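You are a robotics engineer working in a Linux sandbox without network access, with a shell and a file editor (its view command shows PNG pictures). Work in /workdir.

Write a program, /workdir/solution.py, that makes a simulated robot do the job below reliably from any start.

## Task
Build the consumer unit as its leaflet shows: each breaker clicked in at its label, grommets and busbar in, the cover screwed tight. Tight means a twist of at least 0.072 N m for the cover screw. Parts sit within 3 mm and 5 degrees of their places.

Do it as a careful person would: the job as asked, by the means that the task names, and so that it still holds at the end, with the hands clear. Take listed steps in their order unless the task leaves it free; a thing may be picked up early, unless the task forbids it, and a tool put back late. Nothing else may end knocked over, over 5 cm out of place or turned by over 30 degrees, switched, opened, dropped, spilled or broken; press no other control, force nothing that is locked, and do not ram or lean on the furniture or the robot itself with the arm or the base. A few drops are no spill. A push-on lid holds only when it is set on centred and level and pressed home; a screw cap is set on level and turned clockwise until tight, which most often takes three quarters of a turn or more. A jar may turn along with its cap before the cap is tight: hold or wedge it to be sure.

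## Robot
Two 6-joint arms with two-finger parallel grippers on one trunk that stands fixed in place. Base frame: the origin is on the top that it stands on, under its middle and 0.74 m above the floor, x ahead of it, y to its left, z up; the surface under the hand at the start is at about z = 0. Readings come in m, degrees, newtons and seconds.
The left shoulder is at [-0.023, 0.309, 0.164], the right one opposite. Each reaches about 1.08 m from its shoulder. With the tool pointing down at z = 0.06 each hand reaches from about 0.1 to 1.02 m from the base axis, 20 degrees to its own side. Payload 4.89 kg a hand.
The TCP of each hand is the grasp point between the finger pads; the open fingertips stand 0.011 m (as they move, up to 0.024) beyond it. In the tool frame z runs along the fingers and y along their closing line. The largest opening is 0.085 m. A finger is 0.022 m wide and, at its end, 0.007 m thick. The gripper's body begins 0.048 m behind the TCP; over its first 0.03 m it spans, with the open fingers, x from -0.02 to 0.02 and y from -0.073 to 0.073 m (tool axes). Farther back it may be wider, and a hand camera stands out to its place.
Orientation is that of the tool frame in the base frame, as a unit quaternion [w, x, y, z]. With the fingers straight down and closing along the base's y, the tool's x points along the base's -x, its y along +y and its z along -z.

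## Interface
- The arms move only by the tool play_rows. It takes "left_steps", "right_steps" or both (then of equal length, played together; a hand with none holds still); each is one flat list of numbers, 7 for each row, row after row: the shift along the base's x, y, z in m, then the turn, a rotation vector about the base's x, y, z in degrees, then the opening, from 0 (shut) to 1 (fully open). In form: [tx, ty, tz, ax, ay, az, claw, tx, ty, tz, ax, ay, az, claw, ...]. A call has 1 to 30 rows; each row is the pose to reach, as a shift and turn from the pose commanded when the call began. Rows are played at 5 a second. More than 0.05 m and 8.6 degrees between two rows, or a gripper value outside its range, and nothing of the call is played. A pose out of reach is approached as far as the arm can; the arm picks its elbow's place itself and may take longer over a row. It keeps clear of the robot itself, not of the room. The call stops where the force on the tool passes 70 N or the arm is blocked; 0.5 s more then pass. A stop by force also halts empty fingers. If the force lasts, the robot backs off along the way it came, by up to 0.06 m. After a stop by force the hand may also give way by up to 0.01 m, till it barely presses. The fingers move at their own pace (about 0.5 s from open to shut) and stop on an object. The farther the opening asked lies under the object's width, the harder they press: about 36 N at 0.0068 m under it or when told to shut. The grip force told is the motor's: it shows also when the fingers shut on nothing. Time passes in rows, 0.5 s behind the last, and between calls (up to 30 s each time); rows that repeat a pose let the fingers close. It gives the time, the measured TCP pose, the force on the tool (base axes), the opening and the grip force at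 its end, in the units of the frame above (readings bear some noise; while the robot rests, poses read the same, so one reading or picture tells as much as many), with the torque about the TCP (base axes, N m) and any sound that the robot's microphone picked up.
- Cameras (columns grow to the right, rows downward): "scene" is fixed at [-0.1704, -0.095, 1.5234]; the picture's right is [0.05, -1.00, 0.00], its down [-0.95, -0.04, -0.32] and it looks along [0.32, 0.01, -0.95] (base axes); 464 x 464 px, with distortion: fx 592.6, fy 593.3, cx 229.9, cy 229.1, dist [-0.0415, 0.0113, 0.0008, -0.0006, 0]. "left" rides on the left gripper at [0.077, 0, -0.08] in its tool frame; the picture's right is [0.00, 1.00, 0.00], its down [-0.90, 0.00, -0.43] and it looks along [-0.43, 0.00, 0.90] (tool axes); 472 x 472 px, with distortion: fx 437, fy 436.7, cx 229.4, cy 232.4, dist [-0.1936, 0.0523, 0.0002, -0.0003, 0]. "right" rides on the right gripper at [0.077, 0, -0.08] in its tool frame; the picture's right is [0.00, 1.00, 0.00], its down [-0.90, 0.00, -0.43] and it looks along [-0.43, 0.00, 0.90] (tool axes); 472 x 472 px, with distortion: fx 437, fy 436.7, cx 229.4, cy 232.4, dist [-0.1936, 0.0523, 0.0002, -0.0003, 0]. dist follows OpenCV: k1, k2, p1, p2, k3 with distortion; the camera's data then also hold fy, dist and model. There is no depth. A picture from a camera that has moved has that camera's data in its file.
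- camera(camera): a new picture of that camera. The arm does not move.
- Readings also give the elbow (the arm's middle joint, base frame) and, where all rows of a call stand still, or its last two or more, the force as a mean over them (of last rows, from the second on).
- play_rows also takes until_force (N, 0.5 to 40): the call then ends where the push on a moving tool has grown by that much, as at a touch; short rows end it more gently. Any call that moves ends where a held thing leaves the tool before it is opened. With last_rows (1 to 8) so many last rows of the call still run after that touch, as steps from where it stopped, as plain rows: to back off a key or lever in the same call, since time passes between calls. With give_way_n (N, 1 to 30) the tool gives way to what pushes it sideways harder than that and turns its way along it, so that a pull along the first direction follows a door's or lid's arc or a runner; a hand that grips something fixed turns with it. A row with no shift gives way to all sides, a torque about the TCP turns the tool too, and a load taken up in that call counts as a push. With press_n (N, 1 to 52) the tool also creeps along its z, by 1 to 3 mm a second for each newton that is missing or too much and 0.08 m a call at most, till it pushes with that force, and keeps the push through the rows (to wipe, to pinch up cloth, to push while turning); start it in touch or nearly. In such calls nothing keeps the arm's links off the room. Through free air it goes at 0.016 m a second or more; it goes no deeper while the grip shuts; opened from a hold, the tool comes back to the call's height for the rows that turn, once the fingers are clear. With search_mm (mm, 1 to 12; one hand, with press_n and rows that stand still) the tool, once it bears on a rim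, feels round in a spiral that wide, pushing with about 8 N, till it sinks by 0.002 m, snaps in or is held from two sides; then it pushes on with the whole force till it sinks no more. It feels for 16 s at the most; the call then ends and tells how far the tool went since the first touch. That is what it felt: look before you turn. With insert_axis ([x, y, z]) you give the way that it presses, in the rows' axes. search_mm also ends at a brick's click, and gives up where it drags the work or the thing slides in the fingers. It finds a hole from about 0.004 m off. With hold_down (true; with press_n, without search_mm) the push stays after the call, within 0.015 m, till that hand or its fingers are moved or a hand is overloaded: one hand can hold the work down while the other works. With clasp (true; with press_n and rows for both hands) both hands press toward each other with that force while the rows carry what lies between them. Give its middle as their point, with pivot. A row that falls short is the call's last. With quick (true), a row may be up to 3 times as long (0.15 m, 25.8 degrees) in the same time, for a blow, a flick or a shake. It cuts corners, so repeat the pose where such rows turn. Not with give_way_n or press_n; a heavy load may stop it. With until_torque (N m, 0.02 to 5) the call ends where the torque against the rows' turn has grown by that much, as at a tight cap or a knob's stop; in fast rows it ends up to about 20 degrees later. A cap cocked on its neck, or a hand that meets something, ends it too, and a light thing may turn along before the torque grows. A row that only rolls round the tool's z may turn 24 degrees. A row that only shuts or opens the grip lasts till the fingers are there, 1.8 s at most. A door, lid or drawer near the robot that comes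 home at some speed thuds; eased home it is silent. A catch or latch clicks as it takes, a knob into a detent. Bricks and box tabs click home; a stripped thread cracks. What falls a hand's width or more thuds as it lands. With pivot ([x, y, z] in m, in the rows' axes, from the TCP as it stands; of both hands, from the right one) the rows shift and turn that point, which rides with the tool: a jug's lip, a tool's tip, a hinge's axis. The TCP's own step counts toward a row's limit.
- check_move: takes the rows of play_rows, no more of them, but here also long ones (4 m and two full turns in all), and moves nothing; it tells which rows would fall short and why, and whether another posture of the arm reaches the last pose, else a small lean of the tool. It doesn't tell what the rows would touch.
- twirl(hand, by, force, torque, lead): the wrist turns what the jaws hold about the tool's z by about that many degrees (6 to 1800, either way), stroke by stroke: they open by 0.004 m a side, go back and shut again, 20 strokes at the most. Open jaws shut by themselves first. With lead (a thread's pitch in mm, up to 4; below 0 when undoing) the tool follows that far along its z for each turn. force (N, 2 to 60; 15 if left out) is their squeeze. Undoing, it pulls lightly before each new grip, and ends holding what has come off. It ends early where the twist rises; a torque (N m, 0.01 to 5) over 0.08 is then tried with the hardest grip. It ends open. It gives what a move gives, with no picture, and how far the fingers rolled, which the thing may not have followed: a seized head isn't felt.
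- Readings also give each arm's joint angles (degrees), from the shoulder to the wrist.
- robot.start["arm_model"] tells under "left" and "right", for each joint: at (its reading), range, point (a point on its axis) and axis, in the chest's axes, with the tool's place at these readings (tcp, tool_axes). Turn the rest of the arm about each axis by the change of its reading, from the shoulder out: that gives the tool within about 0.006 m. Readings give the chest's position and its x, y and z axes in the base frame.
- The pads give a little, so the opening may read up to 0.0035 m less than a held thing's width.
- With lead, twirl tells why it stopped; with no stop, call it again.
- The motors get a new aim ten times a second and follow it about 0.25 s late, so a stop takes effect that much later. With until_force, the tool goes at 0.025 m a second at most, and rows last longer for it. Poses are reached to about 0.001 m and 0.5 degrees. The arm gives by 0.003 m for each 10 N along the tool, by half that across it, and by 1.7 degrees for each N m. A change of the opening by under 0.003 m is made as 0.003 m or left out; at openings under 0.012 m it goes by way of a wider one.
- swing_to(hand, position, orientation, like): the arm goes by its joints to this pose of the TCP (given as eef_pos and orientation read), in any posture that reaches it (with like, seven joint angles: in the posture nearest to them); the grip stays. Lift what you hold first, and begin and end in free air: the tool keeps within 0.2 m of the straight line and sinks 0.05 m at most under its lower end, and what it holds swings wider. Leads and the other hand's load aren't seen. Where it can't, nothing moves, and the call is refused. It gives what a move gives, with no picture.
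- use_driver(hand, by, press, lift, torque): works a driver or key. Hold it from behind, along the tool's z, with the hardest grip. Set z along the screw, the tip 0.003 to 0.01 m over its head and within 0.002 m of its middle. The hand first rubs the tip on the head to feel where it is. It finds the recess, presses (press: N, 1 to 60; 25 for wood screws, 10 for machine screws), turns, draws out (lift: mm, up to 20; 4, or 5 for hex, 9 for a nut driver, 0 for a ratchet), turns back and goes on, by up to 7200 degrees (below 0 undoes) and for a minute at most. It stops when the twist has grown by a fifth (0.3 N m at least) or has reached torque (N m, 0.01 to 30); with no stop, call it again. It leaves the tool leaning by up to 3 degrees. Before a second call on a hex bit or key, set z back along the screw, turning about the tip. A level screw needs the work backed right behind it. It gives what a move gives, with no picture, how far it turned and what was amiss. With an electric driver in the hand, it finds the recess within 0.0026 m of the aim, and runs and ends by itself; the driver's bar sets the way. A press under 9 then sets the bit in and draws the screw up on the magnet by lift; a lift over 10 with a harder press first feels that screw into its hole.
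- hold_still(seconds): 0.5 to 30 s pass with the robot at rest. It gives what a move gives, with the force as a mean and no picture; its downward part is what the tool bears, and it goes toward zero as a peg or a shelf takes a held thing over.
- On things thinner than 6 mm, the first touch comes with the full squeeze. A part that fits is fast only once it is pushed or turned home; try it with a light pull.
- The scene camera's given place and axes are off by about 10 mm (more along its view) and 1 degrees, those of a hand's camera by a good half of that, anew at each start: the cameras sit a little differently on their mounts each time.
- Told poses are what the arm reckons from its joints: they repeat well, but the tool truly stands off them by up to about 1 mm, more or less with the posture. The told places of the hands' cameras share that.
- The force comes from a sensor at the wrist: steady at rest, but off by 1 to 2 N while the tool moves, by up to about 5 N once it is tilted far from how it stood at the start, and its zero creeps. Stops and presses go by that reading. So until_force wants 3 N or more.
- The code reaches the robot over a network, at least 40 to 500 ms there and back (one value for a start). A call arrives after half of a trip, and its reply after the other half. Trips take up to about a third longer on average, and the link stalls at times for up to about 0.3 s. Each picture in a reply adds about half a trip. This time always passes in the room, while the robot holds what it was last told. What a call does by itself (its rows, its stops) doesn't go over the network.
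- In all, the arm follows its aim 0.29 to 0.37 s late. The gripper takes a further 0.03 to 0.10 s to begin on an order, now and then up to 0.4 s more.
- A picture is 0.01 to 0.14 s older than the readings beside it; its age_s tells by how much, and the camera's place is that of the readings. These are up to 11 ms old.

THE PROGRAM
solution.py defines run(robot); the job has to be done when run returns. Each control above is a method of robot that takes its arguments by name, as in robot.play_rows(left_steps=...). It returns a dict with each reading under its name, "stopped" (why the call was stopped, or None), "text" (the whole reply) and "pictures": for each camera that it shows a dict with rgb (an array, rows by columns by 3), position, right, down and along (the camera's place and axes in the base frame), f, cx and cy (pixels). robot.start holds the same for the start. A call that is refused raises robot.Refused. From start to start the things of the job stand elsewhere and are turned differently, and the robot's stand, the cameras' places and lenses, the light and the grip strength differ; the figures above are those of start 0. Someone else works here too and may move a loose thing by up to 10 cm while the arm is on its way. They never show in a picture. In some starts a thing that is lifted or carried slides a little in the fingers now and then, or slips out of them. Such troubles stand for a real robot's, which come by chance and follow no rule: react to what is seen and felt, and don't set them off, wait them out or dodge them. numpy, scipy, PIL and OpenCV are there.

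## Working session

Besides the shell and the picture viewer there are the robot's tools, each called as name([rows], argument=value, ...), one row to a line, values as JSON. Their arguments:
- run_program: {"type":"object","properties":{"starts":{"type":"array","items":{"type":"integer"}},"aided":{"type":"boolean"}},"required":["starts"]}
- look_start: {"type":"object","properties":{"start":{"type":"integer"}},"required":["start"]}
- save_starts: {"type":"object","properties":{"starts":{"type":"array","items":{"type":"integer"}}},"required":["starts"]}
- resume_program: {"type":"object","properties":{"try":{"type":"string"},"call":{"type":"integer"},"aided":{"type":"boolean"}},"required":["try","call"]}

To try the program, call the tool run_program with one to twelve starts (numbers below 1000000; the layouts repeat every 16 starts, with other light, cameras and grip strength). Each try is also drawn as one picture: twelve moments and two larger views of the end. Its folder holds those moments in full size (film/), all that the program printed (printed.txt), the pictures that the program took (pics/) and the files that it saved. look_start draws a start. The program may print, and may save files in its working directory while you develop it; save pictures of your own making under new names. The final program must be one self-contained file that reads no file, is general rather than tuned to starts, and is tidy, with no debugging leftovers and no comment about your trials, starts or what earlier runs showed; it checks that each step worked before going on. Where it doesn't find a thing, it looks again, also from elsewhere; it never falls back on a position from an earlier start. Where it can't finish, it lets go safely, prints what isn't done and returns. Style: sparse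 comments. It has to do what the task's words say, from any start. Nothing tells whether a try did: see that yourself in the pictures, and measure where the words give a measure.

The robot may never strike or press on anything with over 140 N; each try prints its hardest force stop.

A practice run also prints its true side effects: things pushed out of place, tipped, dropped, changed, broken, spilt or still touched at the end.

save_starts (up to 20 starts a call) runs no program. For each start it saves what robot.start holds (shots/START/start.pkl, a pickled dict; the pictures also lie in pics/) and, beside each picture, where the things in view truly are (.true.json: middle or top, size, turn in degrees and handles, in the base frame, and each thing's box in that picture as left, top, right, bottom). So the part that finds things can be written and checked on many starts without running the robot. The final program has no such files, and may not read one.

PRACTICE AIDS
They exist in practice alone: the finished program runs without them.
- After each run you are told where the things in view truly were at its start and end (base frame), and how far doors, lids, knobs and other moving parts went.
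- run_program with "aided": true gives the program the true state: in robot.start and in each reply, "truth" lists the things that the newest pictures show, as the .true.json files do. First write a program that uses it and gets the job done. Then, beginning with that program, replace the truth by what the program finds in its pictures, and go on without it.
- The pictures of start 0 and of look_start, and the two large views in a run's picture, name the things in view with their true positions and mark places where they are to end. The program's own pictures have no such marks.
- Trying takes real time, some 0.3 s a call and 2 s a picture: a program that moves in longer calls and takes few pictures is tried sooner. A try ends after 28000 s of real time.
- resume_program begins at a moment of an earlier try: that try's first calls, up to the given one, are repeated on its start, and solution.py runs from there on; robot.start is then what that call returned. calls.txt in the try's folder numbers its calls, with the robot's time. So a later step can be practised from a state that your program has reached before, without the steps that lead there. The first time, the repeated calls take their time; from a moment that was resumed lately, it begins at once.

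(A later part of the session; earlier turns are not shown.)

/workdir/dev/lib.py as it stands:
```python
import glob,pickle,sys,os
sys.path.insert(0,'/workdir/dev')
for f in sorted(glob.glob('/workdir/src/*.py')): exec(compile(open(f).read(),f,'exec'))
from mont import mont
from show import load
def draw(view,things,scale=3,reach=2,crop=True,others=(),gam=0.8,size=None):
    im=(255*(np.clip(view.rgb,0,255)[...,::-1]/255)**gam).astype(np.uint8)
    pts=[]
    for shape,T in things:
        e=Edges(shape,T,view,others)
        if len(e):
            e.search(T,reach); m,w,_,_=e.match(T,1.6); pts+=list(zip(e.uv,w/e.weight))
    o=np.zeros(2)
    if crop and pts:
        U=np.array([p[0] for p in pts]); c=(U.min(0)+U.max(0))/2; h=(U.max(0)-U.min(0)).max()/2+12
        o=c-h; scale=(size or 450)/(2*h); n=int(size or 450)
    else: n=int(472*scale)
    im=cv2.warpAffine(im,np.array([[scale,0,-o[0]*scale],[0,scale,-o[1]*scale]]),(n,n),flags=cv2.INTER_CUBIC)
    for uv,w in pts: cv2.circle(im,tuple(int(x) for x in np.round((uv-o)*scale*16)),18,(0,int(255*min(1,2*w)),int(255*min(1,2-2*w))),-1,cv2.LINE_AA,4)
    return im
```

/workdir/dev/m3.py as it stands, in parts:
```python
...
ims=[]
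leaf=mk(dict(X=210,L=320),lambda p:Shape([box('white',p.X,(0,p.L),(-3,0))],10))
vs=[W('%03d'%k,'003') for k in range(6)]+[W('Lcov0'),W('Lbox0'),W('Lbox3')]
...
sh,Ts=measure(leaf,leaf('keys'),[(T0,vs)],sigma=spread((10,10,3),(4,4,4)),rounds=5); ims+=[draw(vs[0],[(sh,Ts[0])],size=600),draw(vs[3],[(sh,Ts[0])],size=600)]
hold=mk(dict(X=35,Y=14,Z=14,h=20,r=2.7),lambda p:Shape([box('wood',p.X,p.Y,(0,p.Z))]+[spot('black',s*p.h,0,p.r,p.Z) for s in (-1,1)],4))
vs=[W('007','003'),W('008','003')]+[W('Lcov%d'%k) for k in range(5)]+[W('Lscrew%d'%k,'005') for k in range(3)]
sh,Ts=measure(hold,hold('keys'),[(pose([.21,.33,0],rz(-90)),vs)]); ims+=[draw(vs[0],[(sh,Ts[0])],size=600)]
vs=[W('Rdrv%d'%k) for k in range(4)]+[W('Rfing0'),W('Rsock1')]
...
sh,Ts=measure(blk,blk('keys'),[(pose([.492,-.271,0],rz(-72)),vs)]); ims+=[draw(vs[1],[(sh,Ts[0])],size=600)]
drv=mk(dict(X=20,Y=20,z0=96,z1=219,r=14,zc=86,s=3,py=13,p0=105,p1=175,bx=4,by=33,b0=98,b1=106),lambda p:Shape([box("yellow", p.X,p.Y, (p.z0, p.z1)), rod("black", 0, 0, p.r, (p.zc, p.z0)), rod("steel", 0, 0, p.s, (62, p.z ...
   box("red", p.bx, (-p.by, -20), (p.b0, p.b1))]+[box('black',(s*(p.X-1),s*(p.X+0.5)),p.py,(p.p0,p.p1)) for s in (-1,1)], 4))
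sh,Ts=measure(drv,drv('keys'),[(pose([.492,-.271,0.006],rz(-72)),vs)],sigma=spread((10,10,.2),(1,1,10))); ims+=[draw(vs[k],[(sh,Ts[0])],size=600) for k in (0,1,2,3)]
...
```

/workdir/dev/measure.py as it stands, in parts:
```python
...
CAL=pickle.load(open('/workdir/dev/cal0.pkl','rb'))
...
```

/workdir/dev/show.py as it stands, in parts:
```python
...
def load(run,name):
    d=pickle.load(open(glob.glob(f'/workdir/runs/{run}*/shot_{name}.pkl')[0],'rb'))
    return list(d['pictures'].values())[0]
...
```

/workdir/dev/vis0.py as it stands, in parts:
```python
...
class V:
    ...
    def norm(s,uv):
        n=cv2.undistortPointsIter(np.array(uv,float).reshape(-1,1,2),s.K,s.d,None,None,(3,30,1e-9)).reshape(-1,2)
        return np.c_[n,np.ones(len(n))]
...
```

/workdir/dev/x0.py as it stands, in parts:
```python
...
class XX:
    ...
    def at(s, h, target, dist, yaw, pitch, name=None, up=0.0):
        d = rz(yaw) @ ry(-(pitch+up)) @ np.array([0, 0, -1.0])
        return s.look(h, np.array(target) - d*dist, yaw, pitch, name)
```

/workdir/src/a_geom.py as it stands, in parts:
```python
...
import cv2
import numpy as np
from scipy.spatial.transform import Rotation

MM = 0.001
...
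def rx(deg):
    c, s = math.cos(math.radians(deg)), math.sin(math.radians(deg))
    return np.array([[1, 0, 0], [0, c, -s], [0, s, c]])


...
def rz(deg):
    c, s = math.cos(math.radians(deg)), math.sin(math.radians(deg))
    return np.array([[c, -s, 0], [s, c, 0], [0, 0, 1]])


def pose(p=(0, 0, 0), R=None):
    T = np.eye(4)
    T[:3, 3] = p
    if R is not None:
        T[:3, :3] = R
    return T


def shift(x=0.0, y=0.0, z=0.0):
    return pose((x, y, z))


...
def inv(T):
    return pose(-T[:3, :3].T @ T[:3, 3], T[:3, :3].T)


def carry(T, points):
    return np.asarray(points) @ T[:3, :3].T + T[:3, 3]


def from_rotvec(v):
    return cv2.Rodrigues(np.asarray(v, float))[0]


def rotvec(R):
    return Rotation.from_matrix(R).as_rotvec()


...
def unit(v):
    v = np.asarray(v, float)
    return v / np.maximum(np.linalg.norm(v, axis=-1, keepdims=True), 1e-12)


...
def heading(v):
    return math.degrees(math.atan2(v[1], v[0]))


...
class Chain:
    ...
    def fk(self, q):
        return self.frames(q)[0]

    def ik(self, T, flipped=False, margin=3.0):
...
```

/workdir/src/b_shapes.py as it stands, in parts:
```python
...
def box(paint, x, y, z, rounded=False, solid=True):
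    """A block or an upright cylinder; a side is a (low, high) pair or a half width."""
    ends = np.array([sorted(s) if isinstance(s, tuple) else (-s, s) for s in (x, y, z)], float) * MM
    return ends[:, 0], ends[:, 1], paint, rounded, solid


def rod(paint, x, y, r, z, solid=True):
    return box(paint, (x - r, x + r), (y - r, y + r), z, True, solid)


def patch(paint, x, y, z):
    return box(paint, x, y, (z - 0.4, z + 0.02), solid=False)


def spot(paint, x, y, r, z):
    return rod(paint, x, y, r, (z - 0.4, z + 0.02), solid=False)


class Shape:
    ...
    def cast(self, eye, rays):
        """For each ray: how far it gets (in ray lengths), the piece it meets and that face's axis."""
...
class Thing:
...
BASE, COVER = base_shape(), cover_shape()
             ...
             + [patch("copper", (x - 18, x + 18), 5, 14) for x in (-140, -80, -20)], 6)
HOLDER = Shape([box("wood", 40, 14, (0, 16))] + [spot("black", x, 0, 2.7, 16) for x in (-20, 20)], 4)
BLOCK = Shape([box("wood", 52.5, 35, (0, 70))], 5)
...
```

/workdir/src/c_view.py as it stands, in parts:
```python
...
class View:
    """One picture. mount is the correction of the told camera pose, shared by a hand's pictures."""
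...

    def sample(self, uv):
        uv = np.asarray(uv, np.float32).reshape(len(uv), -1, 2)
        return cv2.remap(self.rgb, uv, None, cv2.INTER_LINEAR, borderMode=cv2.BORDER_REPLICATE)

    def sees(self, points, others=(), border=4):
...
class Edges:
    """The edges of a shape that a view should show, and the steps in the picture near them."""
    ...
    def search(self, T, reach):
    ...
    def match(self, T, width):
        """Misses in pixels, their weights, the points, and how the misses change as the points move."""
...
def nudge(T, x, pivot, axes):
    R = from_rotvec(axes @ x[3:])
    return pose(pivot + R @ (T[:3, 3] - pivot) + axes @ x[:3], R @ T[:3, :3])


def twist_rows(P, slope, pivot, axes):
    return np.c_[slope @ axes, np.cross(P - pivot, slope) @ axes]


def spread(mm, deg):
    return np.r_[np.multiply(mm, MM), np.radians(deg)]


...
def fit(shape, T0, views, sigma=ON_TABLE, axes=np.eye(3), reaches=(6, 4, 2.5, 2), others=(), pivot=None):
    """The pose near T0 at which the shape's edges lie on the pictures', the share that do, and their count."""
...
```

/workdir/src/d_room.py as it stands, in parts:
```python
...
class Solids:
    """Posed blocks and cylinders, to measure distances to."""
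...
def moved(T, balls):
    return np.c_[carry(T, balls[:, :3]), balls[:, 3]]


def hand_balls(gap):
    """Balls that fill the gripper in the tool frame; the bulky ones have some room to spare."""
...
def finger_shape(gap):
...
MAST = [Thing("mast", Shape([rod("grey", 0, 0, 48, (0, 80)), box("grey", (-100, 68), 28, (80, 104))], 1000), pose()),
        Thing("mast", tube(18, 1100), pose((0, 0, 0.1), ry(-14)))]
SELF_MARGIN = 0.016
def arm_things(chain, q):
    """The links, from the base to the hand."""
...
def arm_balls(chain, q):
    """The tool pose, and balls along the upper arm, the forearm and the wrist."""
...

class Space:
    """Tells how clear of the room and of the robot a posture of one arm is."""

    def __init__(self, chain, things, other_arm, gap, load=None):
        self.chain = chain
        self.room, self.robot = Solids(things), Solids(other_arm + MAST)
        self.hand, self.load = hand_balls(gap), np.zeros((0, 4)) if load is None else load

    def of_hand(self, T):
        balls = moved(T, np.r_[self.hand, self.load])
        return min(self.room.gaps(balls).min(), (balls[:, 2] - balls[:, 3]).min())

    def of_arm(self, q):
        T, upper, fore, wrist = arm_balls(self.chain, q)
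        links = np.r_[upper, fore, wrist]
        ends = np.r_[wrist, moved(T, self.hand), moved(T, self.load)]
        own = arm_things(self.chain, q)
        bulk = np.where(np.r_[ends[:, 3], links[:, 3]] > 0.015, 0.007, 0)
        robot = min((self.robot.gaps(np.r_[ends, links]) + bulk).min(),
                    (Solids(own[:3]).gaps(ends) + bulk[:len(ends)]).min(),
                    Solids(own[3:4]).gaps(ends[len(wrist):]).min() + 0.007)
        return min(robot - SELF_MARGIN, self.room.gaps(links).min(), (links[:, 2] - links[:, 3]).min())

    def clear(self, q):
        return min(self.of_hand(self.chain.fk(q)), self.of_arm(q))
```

View /workdir/v/a.png

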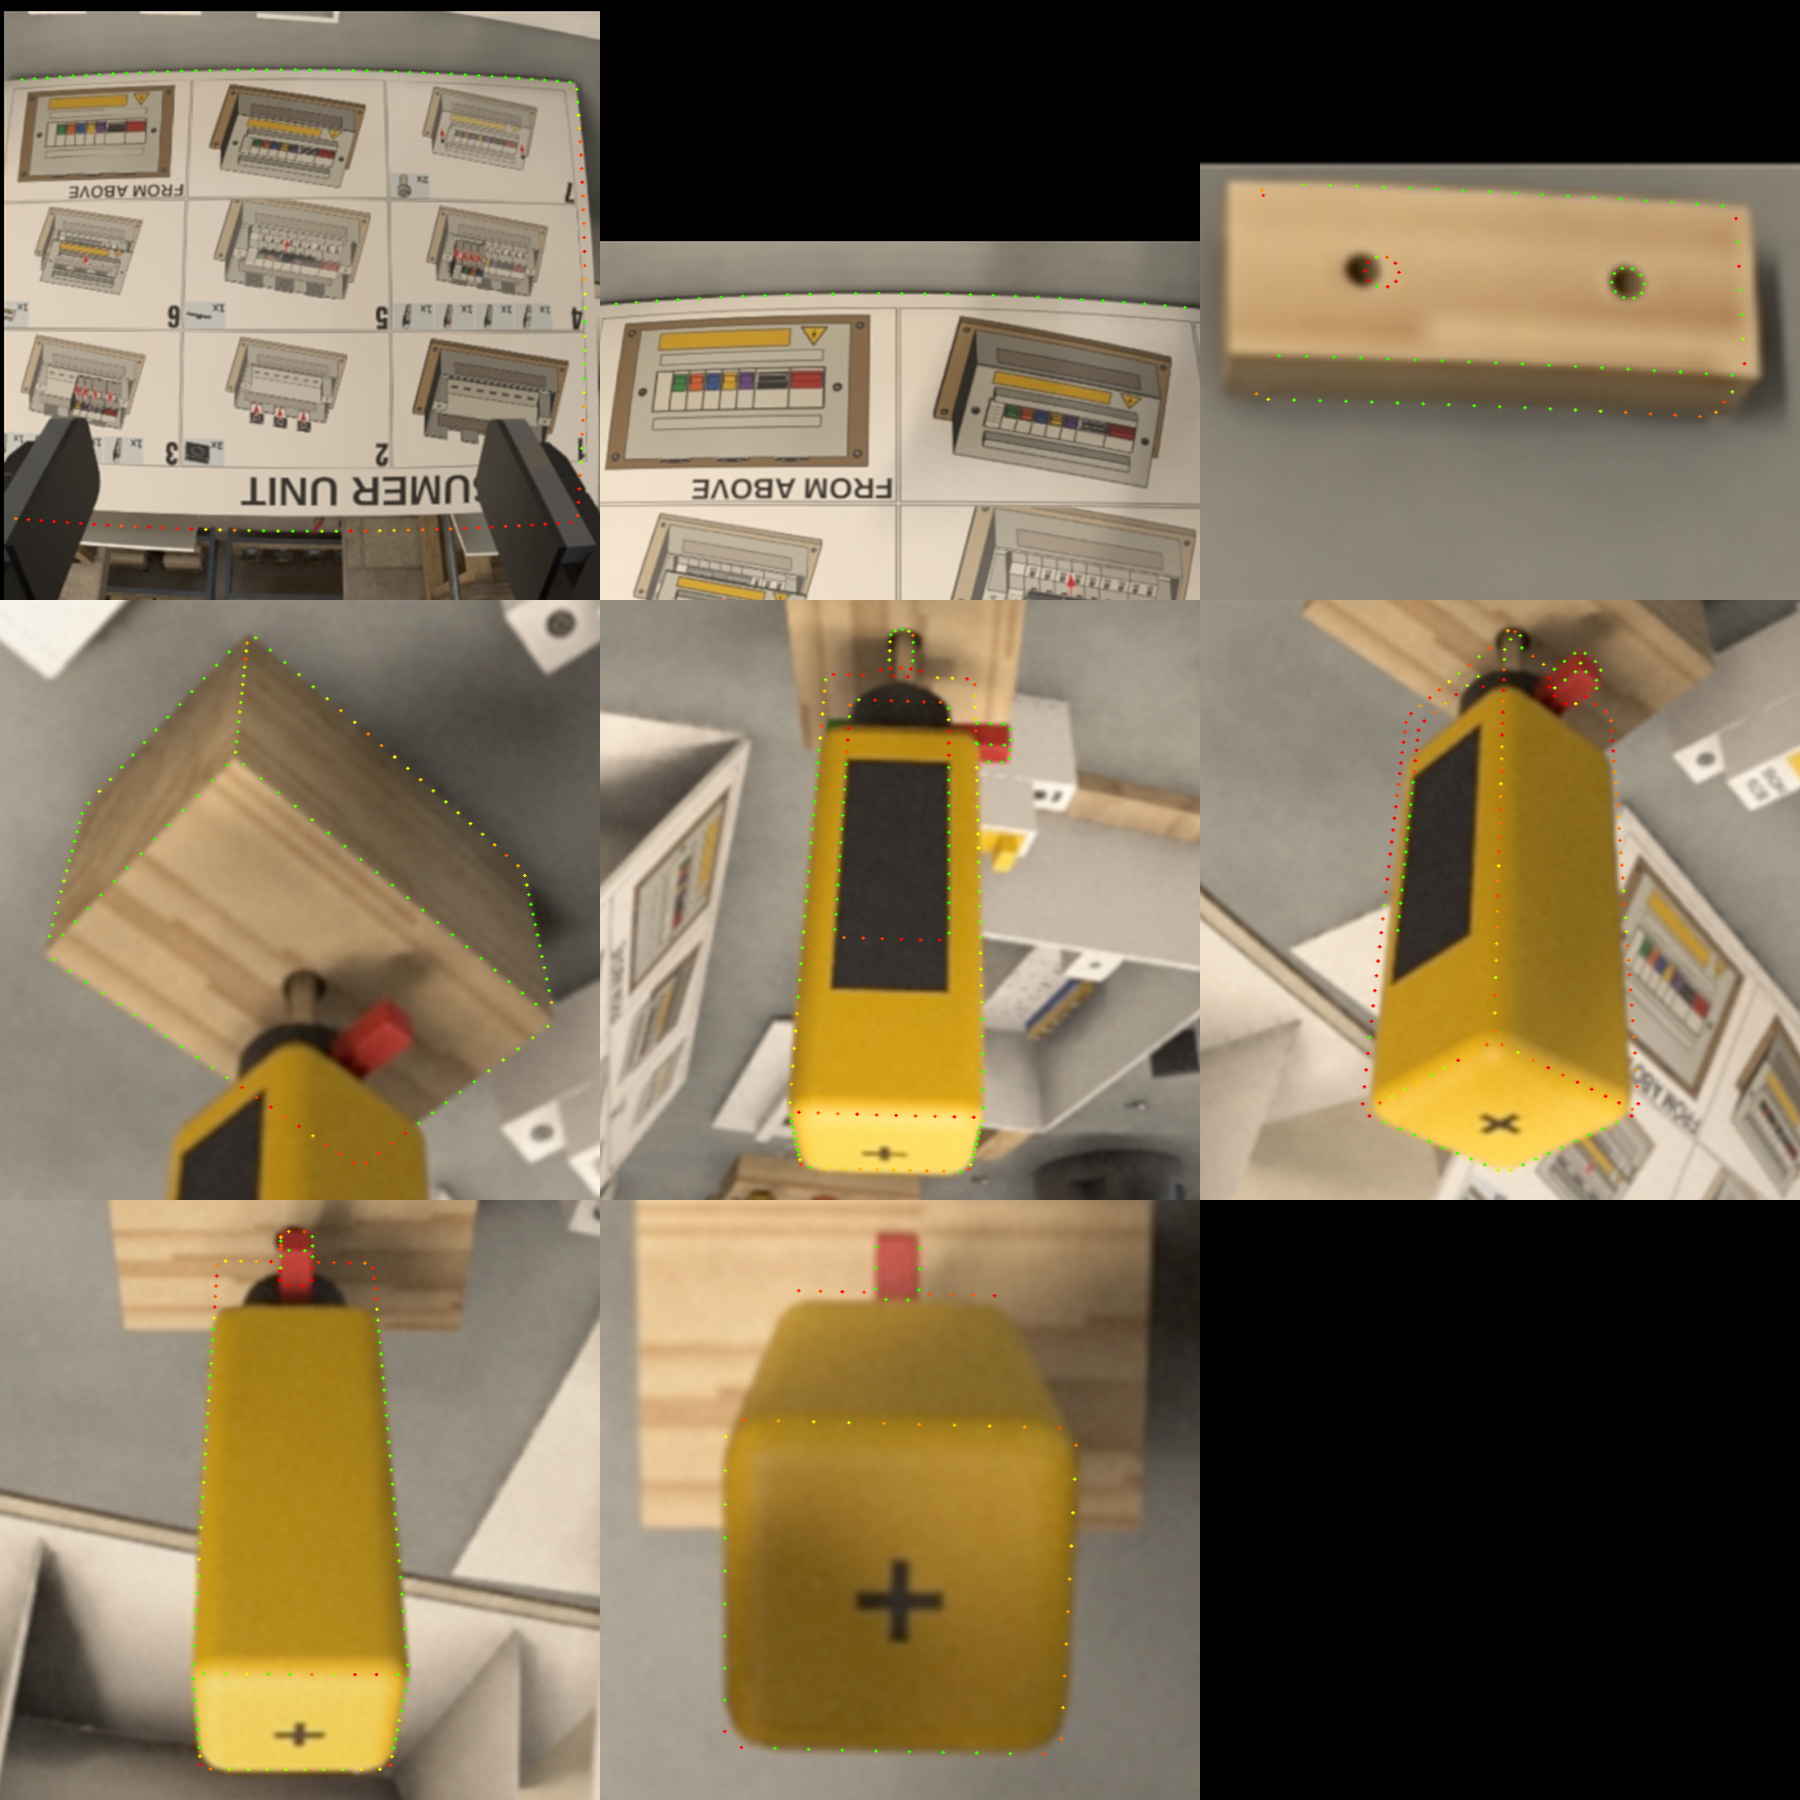

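```bash
cd /workdir/dev; python3 - <<'E'
s=open('m3.py').read()
s=s.replace("dict(X=210,L=320)","dict(X=210,L=313)").replace("rx(55)","rx(56)").replace("dict(X=35,Y=14,Z=14,h=20,r=2.7)","dict(X=40,Y=14,Z=16,h=20,r=2.6)").replace("[.21,.33,0]","[.213,.329,0]")
s=s.replace("z0=96,z1=219,r=14,zc=86,s=3,py=13,p0=105,p1=175,bx=4,by=33,b0=98,b1=106","z0=108,z1=218,r=13,zc=88,s=3,py=13,p0=117,p1=190,bx=4,by=31,b0=98,b1=106,c=4.8,cw=0.9,px=20.5")
s=s.replace("(s*(p.X-1),s*(p.X+0.5)),p.py,(p.p0,p.p1)) for s in (-1,1)]","(s*(18),s*(p.px)),p.py,(p.p0,p.p1)) for s in (-1,1)]+[patch('black',p.c,p.cw,p.z1),patch('black',p.cw,p.c,p.z1)]").replace("(-p.by, -20)","(-p.by, 20)")
open('m3.py','w').write(s)
E
python3 m3.py
```

```text
X=210.68(0.23) L=310.00(0.42) score 0.61
   [593.   85.8 131.3] org [502.7  79.2   5.3] [-85.98  -0.1   54.85]
X=39.77(0.07) Y=13.90(0.03) Z=15.92(0.15) h=19.93(0.07) r=2.50(0.05) score 0.82
   [213.3 325.5   8.1] org [2.133e+02 3.255e+02 1.000e-01] [-89.94   0.31  -0.18]
X=52.43(0.04) Y=34.95(0.04) Z=69.78(0.12) score 0.72
   [ 492.8 -272.5   33.9] org [ 492.8 -272.5   -1. ] [-7.255e+01 -4.000e-02 -9.000e-02]
X=20.04(0.04) Y=20.03(0.04) z0=112.40(0.24) z1=217.55(0.17) r=11.55(0.21) zc=88.82(0.29) s=3.40(0.09) py=12.81(0.05) p0=125.86(0.24) p1=191.31(1.35) bx=3.91(0.06) by=31.02(0.13) b0=98.27(0.20) b1=105.91(0.23) c=5.12(0.16) cw=1.02(0.09) px=21.20(0.07) score 0.51
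   [ 489.9 -272.3  145.2] org [ 492.9 -273.1    5.3] [-73.28  -0.67  -1.15]
```

View /workdir/v/a.png

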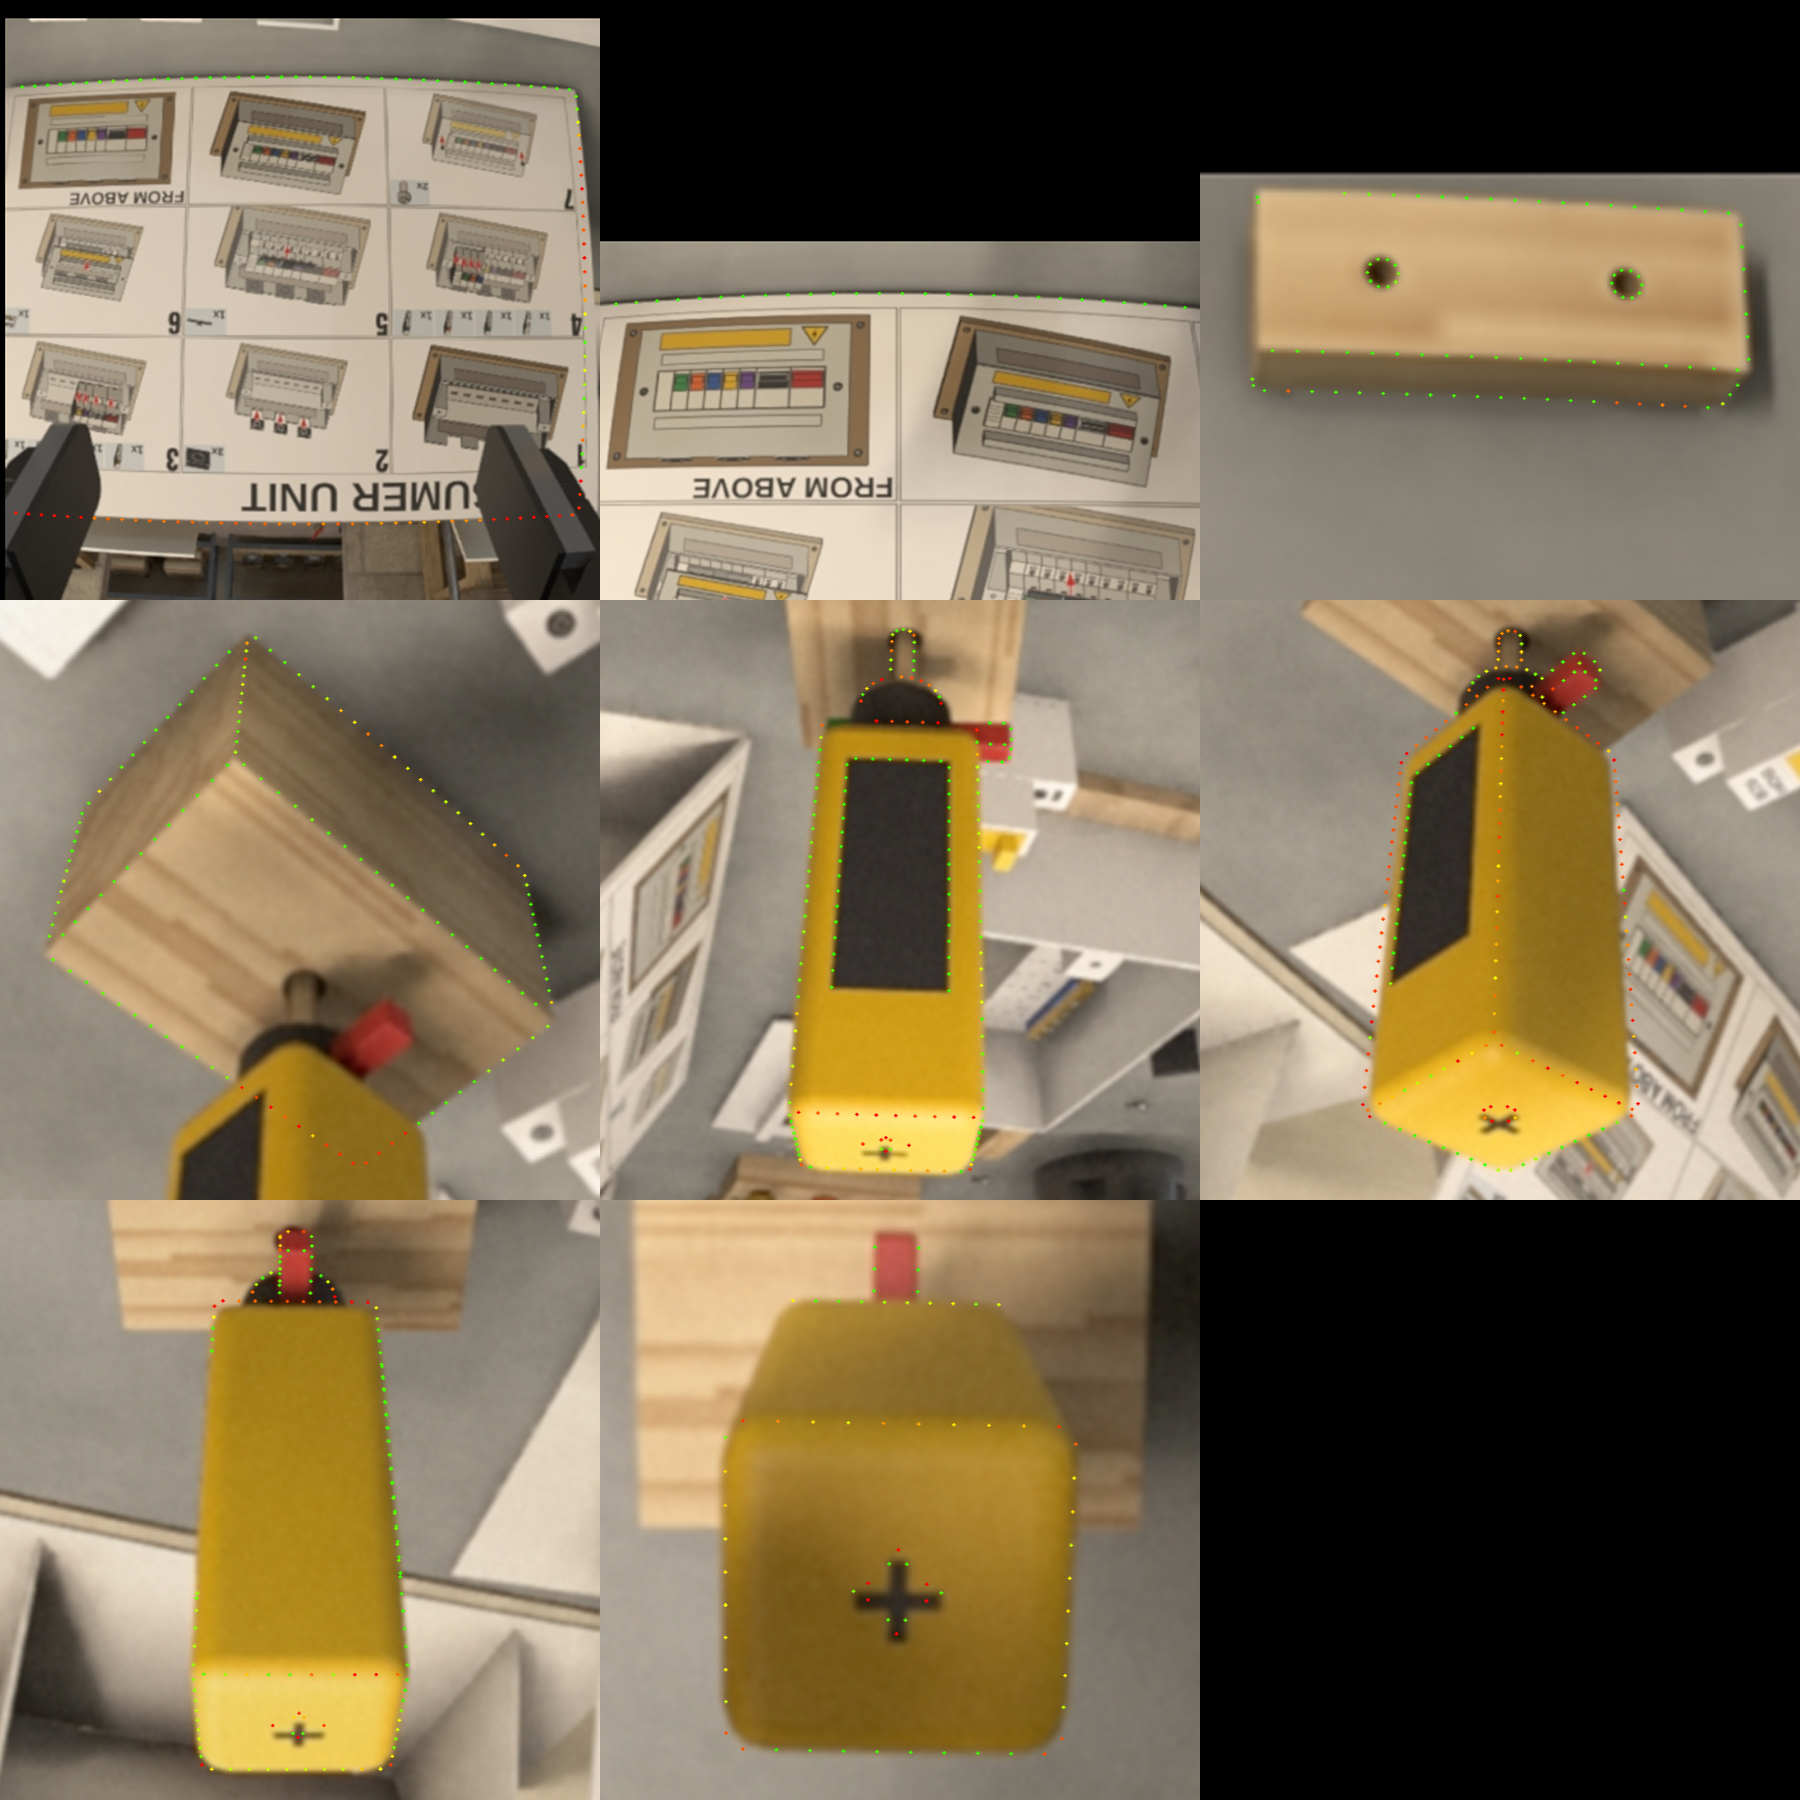

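```bash
cd /workdir; python3 - <<'E'
s=open('src/b_shapes.py').read()
i=s.index('HOLDER =')
s=s[:i]+'''HOLDER = Shape([box("wood", 39.8, 13.9, (0, 16))] + [spot("black", x, 0, 2.5, 16) for x in (-20, 20)], 4)
BLOCK = Shape([box("wood", 52.4, 35, (0, 69.9)), spot("black", 0, 0, 4, 69.9)], 5)
DRIVER = Shape([rod("steel", 0, 0, 3.2, (0, 90)), rod("black", 0, 0, 12, (90, 114)), box("red", 3.9, (-31, 20), (98.3, 106)),
                box("black", 21.1, 12.8, (126, 191)), box("yellow", 19.8, 19.8, (114, 219.2)),
                patch("black", 5.1, 1, 219.2), patch("black", 1, 5.1, 219.2)], 3)
LEAFLET = Shape([box("white", 210.5, (0, 312), (-3, 0))], 10)
LEAFLET_BULK = Shape([box("white", 213, (-5, 318), (-190, 0))], 1000)
'''
open('src/b_shapes.py','w').write(s)
s=open('src/d_room.py').read()
i=s.index('class Space')
s=s[:i]+'''class Space:
    """Tells how clear of the room and of the robot a posture of one arm is."""

    def __init__(self, chain, things, other_arm, gap, load=None, floor=0.0):
        self.chain, self.floor = chain, floor
        self.room, self.robot = Solids(things), Solids(other_arm + MAST)
        self.hand = hand_balls(gap) if load is None else np.r_[hand_balls(gap), load]

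    def of_hand(self, T):
        return self.room.gaps(moved(T, self.hand)).min()

    def gaps(self, q):
        """To the room, to the robot itself, and down to the floor level."""
        T, upper, fore, wrist = arm_balls(self.chain, q)
        hand, own = moved(T, self.hand), arm_things(self.chain, q)
        balls = np.r_[hand, wrist, fore, upper]
        bulk = np.where(balls[:, 3] > 0.015, 0.007, 0)
        n, m = len(hand) + len(wrist), len(balls) - len(upper)
        robot = min((self.robot.gaps(balls) + bulk).min(), (Solids(own[:3]).gaps(balls[:n]) + bulk[:n]).min(),
                    Solids(own[3:4]).gaps(hand).min() + 0.007)
        return np.array([self.room.gaps(balls).min(), robot - SELF_MARGIN,
                         (balls[:m, 2] - balls[:m, 3]).min() - self.floor])


LEVERS = np.radians([0.6, 0.6, 0.5, 0.3, 0.27, 0.12])
WAY_MARGINS = np.array([0.018, 0.008, 0.0])


def effort(a, b):
    """Roughly how far the hand goes between two postures."""
    return np.linalg.norm((a - b) * LEVERS, axis=-1)


def route(space, start, goal, rounds=500):
    """Postures that lead from start to goal; near its ends the way may be as tight as they are."""
    ends = [(q, np.minimum(space.gaps(q) - 0.001, WAY_MARGINS)) for q in (start, goal)]

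    def fits(q):
        need = np.min([WAY_MARGINS] + [gaps for end, gaps in ends if effort(q, end) < 0.15], 0)
        return (space.gaps(q) >= need).all()

    def free(a, b):
        n = math.ceil(effort(a, b) / 0.02)
        return all(fits(a + (b - a) * k / n) for k in sorted(range(1, n + 1), key=lambda k: -(k & -k)))

    def shorten(way):
        if len(way) < 3:
            return way
        far = next(k for k in range(len(way) - 1, 0, -1) if k == 1 or free(way[0], way[k]))
        return way[:1] + shorten(way[far:])

    if free(start, goal):
        return [start, goal]
    for rise in (0.04, 0.1, 0.2):
        way = [start, *(space.chain.ik(shift(z=rise) @ space.chain.fk(q)) for q in (start, goal)), goal]
        if all(q is not None for q in way) and all(free(a, b) for a, b in zip(way, way[1:])):
            return shorten(way)
    rng, trees = np.random.default_rng(1), [[[start]], [[goal]]]
    for k in range(rounds):
        aim = start + rng.random(6) * (goal - start) + rng.normal(size=6) * (15 + k / 8) * [1, 0.6, 0.8, 0.8, 0.6, 1.5]
        aim = np.clip(aim, space.chain.limits[:, 0] + 5, space.chain.limits[:, 1] - 5)
        aim[4] = np.clip(aim[4], 8, 165)
        for side, longest in ((k % 2, 0.25), (1 - k % 2, np.inf)):
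            branch = min(trees[side], key=lambda way: effort(way[-1], aim))
            aim = branch[-1] + (aim - branch[-1]) * min(1, longest / max(effort(branch[-1], aim), 1e-9))
            if not free(branch[-1], aim):
                break
            trees[side].append(branch + [aim])
        else:
            return shorten(trees[0][-1] + trees[1][-1][-2::-1])
    return None
'''
open('src/d_room.py','w').write(s)
E
cat > src/e_find.py <<'E'


# ---------------------------------------------------------------- searching the table

CELL, BINS = 0.002, 12


def edge_rays(view):
    """The picture's edge points as pairs of rays, a step apart along the edge, and their strengths."""
    gx, gy = (cv2.Sobel(view.rgb, cv2.CV_32F, *d) / 8 for d in ((1, 0), (0, 1)))
    xx, yy, xy = (gx * gx).sum(2), (gy * gy).sum(2), (gx * gy).sum(2)
    size = np.sqrt(xx + yy)
    v, u = np.nonzero(size > 1.5 * view.grain)
    angle = np.arctan2(2 * xy[v, u], (xx - yy)[v, u]) / 2
    uv, normal = np.c_[u, v].astype(float), np.c_[np.cos(angle), np.sin(angle)]
    a, c = (ndimage.map_coordinates(size, (uv + s * normal).T[::-1], order=1) for s in (-1, 1))
    b = size[v, u]
    peak = (b >= a) & (b > c) & ((uv > 1) & (uv < view.size - 2)).all(1)
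    uv = (uv + normal * (0.5 * (a - c) / np.where(peak, a - 2 * b + c, -1))[:, None])[peak]
    strength = (b ** 2 / (b ** 2 + (3 * view.grain) ** 2))[peak]
    return view.rays(uv), view.rays(uv + normal[peak, ::-1] * [-1, 1]), strength


class Survey:
    """Edges of many pictures, laid on level planes: at their own height they agree."""

    def __init__(self, views, low, high):
        self.views, self.low = views, np.array(low, float)
        self.size = np.ceil((np.array(high) - low) / CELL).astype(int)
        self.rays, self.levels = [edge_rays(v) for v in views], {}

    def cover(self, z):
        """How many pictures show each cell of this level."""
        coarse = self.size // 8 + 1
        grid = np.c_[self.low + np.indices(coarse).reshape(2, -1).T * 8 * CELL, np.full(coarse.prod(), z)]
        count = sum(v.sees(grid).astype(np.float32) for v in self.views).reshape(coarse)
        return ndimage.map_coordinates(count, np.indices(self.size) / 8, order=1, mode="nearest")

    def level(self, z):
        z = round(z / 0.003) * 0.003
        if z not in self.levels:
            total = np.zeros((BINS, *self.size), np.float32)
            for view, (a, b, strength) in zip(self.views, self.rays):
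                eye = view.T[:3, 3]
                p, q = (eye[:2] + r[:, :2] * ((z - eye[2]) / np.minimum(r[:, 2], -1e-3))[:, None] for r in (a, b))
                cell = np.round((p - self.low) / CELL).astype(int)
                keep = ((cell >= 0) & (cell < self.size)).all(1) & (a[:, 2] < -0.4)
                if not keep.any():
                    continue
                bins = np.arctan2(*(q - p)[keep].T[::-1]) / np.pi * BINS
                first = cell[keep].min(0)
                i, j = (cell[keep] - first).T
                marks = np.zeros((i.max() + 1, j.max() + 1, BINS), np.float32)
                for k in (np.floor(bins), np.ceil(bins)):
                    np.maximum.at(marks, (i, j, k.astype(int) % BINS), strength[keep])
                marks = (marks + 2 * cv2.dilate(marks, np.ones((3, 3), np.uint8))) / 3
                total[:, first[0]:first[0] + len(marks), first[1]:first[1] + marks.shape[1]] += marks.transpose(2, 0, 1)
            total /= np.maximum(self.cover(z), 1) + 0.3
            clutter = cv2.blur(total.mean(0), (9, 9))
            self.levels[z] = (100 * np.clip(total - clutter, 0, 1)).astype(np.uint8)
        return self.levels[z]

    def sweep(self, shape, rest, most, span=360):
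        """The likeliest poses of a shape that rests like this, with their shares of matching edges."""
        centre = carry(rest, shape.centre) * [1, 1, 0]
        P, along = carry(rest, shape.points) - centre, shape.tangents @ rest[:3, :3].T
        open_sky = 0
        for a in range(45, 360, 90):
            eye = carry(inv(rest), centre + rz(a) @ [0.3, 0, 1])
            open_sky = open_sky + (shape.cast(eye, shape.points - eye)[0] > 1 - 0.3 * MM)
        keep = np.flatnonzero((np.abs(along[:, 2]) < 0.9) & (open_sky >= 3) & (P[:, 2] < 0.1))
        keep = keep[np.unique(np.linspace(0, len(keep) - 1, 70).astype(int))]
        P, along = P[keep], along[keep]
        radius = np.hypot(P[:, 0], P[:, 1]).max()
        pad, (n, m) = int(radius / CELL) + 2, self.size
        maps = {z: np.pad(self.level(z), ((0, 0), (pad, pad), (pad, pad))) for z in set(P[:, 2].round(3))}
        best, yaws = np.zeros((n, m), np.uint16), np.zeros((n, m), np.float32)
        for yaw in np.linspace(0, span, math.ceil(span / min(10, math.degrees(0.004 / radius))), endpoint=False):
            cells = np.round((P @ rz(yaw).T)[:, :2] / CELL).astype(int) + pad
            bins = np.round((np.arctan2(along[:, 1], along[:, 0]) + math.radians(yaw)) / np.pi * BINS).astype(int)
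            total = np.zeros((n, m), np.uint16)
            for z, k, (i, j) in zip(P[:, 2].round(3), bins % BINS, cells):
                total += maps[z][k, i:i + n, j:j + m]
            yaws[total > best] = yaw
            best = np.maximum(best, total)
        found = []
        for _ in range(most):
            i, j = np.unravel_index(best.argmax(), best.shape)
            place = pose([*(self.low + CELL * np.array([i, j])), 0], rz(yaws[i, j]))
            found.append((best[i, j] / 100 / len(P), place @ pose(-centre) @ rest))
            cv2.circle(best, (int(j), int(i)), 5, 0, -1)
        return found


def calibrate(mount, T, views, reaches):
    """Fits the box and the hand camera's true place together; mount is changed in place."""
    sigma = np.r_[spread((30, 30, 0.5), (0.2, 0.2, 10)), spread((4, 4, 4), (0.7, 0.7, 0.7))]
    T0, pivot = pose(T[:3, 3] * [1, 1, 0], rz(heading(T[:3, 0]))), T[:3, 3] * [1, 1, 0]
    x = np.r_[T[:3, 3] - pivot, rotvec(T[:3, :3] @ T0[:3, :3].T), mount[:3, 3], rotvec(mount[:3, :3])]
    for reach in reaches:
        seen = [e for e in (Edges(BASE, T, v) for v in views) if len(e)]
        for e in seen:
            e.search(T, reach)
        for width in (0.8, 0.55, 0.4):
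            H, b = np.diag(sigma ** -2.0), -x / sigma ** 2
            for e in seen:
                miss, w, P, slope = e.match(T, width * reach)
                J = np.c_[twist_rows(P, slope, T[:3, 3], np.eye(3)),
                          -twist_rows(P, slope, e.view.T[:3, 3], e.view.told[:3, :3])]
                H += J.T @ (J * w[:, None])
                b += J.T @ (miss * w)
            x = x + np.linalg.solve(H, b)
            T, mount[:] = nudge(T0, x[:6], pivot, np.eye(3)), pose(x[6:9], from_rotvec(x[9:]))
    return T, [e.match(T, 1.6)[1].sum() / e.weight.sum() for e in seen]
E
python3 - <<'E'
s=open('/workdir/src/a_geom.py').read()
s=s.replace("import numpy as np\n","import numpy as np\nfrom scipy import ndimage\n")
open('/workdir/src/a_geom.py','w').write(s)
s=open('/workdir/src/c_view.py').read()
s=s.replace('''    def sample(self, uv):''','''    def rays(self, uv):
        flat = cv2.undistortPoints(((uv - self.c) / self.f).reshape(-1, 1, 2), np.eye(3), self.dist).reshape(-1, 2)
        return unit(np.c_[flat, np.ones(len(flat))]) @ self.T[:3, :3].T

    def sample(self, uv):''')
open('/workdir/src/c_view.py','w').write(s)
E
cat > dev/t_sweep.py <<'E'
from measure import *
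import time
for s in range(16):
    d=pickle.load(open(f'/workdir/shots/{s}/start.pkl','rb'))
for n in ['Lbox%d'%k for k in range(9)]+['Rbox%d'%k for k in range(8)]:
    t=time.time()
    v=View(load('004',n),np.eye(4),[Thing('f',finger_shape(0.085),None)][:0])
    S=Survey([v],(0.1,-0.35),(0.65,0.35))
    f=S.sweep(BASE,np.eye(4),3)
    t1=time.time()-t
    T,sc,c=fit(BASE,f[0][1],[v],spread((20,20,5),(.7,.7,5)))
    print(n,np.round(v.T[:3,3],2),[(round(a,2),np.round(T[:2,3],3).tolist(),round(heading(T[:3,0]))) for a,T in f],'%.2f %.2f'%(sc,t1))
m=np.eye(4)
vs=[View(load('004','Lbox%d'%k),m) for k in range(9)]
T,sc=calibrate(m,pose([.352,-.012,0],rz(-90.5)),vs,(12,8,5,3,2)); print(T[:3,3],np.round(sc,2),m[:3,3]*1000,np.degrees(rotvec(m[:3,:3])),CAL['L'][:3]*1000,np.degrees(CAL['L'][3:]))
m=np.eye(4)
vs=[View(load('004','Rbox%d'%k),m) for k in range(8)]
T,sc=calibrate(m,pose([.352,-.012,0],rz(-90.5)),vs,(12,8,5,3,2)); print(T[:3,3],np.round(sc,2),m[:3,3]*1000,np.degrees(rotvec(m[:3,:3])),CAL['R'][:3]*1000,np.degrees(CAL['R'][3:]))
E
cd dev; python3 t_sweep.py
```

```text
Lbox0 [ 0.3  -0.01  0.34] [(np.float64(0.43), [0.354, -0.018], -89), (np.float64(0.35), [0.354, 0.0], -91), (np.float64(0.32), [0.352, -0.034], 89)] 0.80 0.41
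Lbox1 [ 0.18 -0.01  0.29] [(np.float64(0.45), [0.354, -0.018], 89), (np.float64(0.33), [0.292, -0.016], 89), (np.float64(0.31), [0.356, -0.008], -91)] 0.76 0.42
Lbox2 [0.28 0.07 0.33] [(np.float64(0.46), [0.352, -0.018], -91), (np.float64(0.32), [0.35, -0.008], -89), (np.float64(0.32), [0.352, 0.008], -91)] 0.80 0.35
Lbox3 [0.36 0.1  0.33] [(np.float64(0.51), [0.35, -0.014], -91), (np.float64(0.35), [0.35, 0.002], -91), (np.float64(0.34), [0.35, -0.036], 89)] 0.80 0.37
Lbox4 [0.43 0.07 0.33] [(np.float64(0.44), [0.352, -0.012], -91), (np.float64(0.34), [0.35, 0.012], -89), (np.float64(0.32), [0.35, -0.036], -91)] 0.78 0.34
Lbox5 [ 0.44 -0.01  0.34] [(np.float64(0.45), [0.354, -0.01], -91), (np.float64(0.35), [0.354, 0.004], -91), (np.float64(0.33), [0.354, -0.034], -91)] 0.77 0.33
Lbox6 [0.36 0.19 0.28] [(np.float64(0.51), [0.35, -0.016], -91), (np.float64(0.35), [0.35, 0.01], -91), (np.float64(0.32), [0.35, -0.038], 89)] 0.79 0.33
Lbox7 [ 0.28 -0.08  0.33] [(np.float64(0.44), [0.356, -0.016], -91), (np.float64(0.31), [0.356, -0.004], -91), (np.float64(0.3), [0.356, -0.034], 89)] 0.81 0.38
Lbox8 [ 0.36 -0.09  0.34] [(np.float64(0.46), [0.358, -0.014], -91), (np.float64(0.32), [0.358, 0.01], -91), (np.float64(0.31), [0.356, 0.0], -91)] 0.82 0.39
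Rbox0 [ 0.3  -0.01  0.39] [(np.float64(0.43), [0.36, -0.018], -91), (np.float64(0.32), [0.36, 0.004], -91), (np.float64(0.29), [0.358, -0.028], 89)] 0.78 0.46
Rbox1 [ 0.15 -0.01  0.33] [(np.float64(0.4), [0.362, -0.016], -91), (np.float64(0.31), [0.51, -0.004], -91), (np.float64(0.31), [0.36, -0.006], -89)] 0.81 0.44
Rbox2 [ 0.27 -0.1   0.38] [(np.float64(0.42), [0.36, -0.014], -91), (np.float64(0.28), [0.36, 0.01], -89), (np.float64(0.28), [0.36, -0.026], 89)] 0.77 0.35
Rbox3 [ 0.36 -0.13  0.38] [(np.float64(0.43), [0.358, -0.01], 89), (np.float64(0.33), [0.358, 0.012], -91), (np.float64(0.3), [0.358, -0.032], 89)] 0.67 0.40
Rbox4 [ 0.45 -0.1   0.38] [(np.float64(0.44), [0.354, -0.01], 89), (np.float64(0.35), [0.354, 0.014], -91), (np.float64(0.31), [0.354, -0.022], 89)] 0.71 0.32
Rbox5 [ 0.45 -0.01  0.39] [(np.float64(0.42), [0.352, -0.014], -91), (np.float64(0.33), [0.352, 0.008], -91), (np.float64(0.31), [0.352, -0.066], -89)] 0.79 0.38
Rbox6 [ 0.36 -0.22  0.33] [(np.float64(0.42), [0.358, -0.012], -91), (np.float64(0.32), [0.358, 0.014], -91), (np.float64(0.29), [0.358, 0.0], -91)] 0.75 0.38
Rbox7 [0.27 0.08 0.38] [(np.float64(0.46), [0.358, -0.022], -91), (np.float64(0.3), [0.358, -0.044], 91), (np.float64(0.3), [0.358, -0.006], -91)] 0.79 0.35
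[ 0.35371458 -0.01397765  0.00043628] [0.76 0.79 0.8  0.79 0.78 0.76 0.77 0.8  0.81] [ 1.59535087 -0.61746947 -3.76651498] [-0.10061439  0.38521442 -0.09553079] [ 1.47144491 -0.85913699 -3.60921325] [-0.13032467  0.37304436 -0.29776529]
[ 3.55596809e-01 -1.59645349e-02  8.62804185e-05] [0.78 0.79 0.77 0.77 0.78 0.79 0.72 0.79] [ 0.52504474 -1.90921614  1.01557114] [0.3289437  0.22720062 0.2379526 ] [ 0.2180927  -1.78375426  1.50500108] [0.37539405 0.24416789 0.02262971]
```

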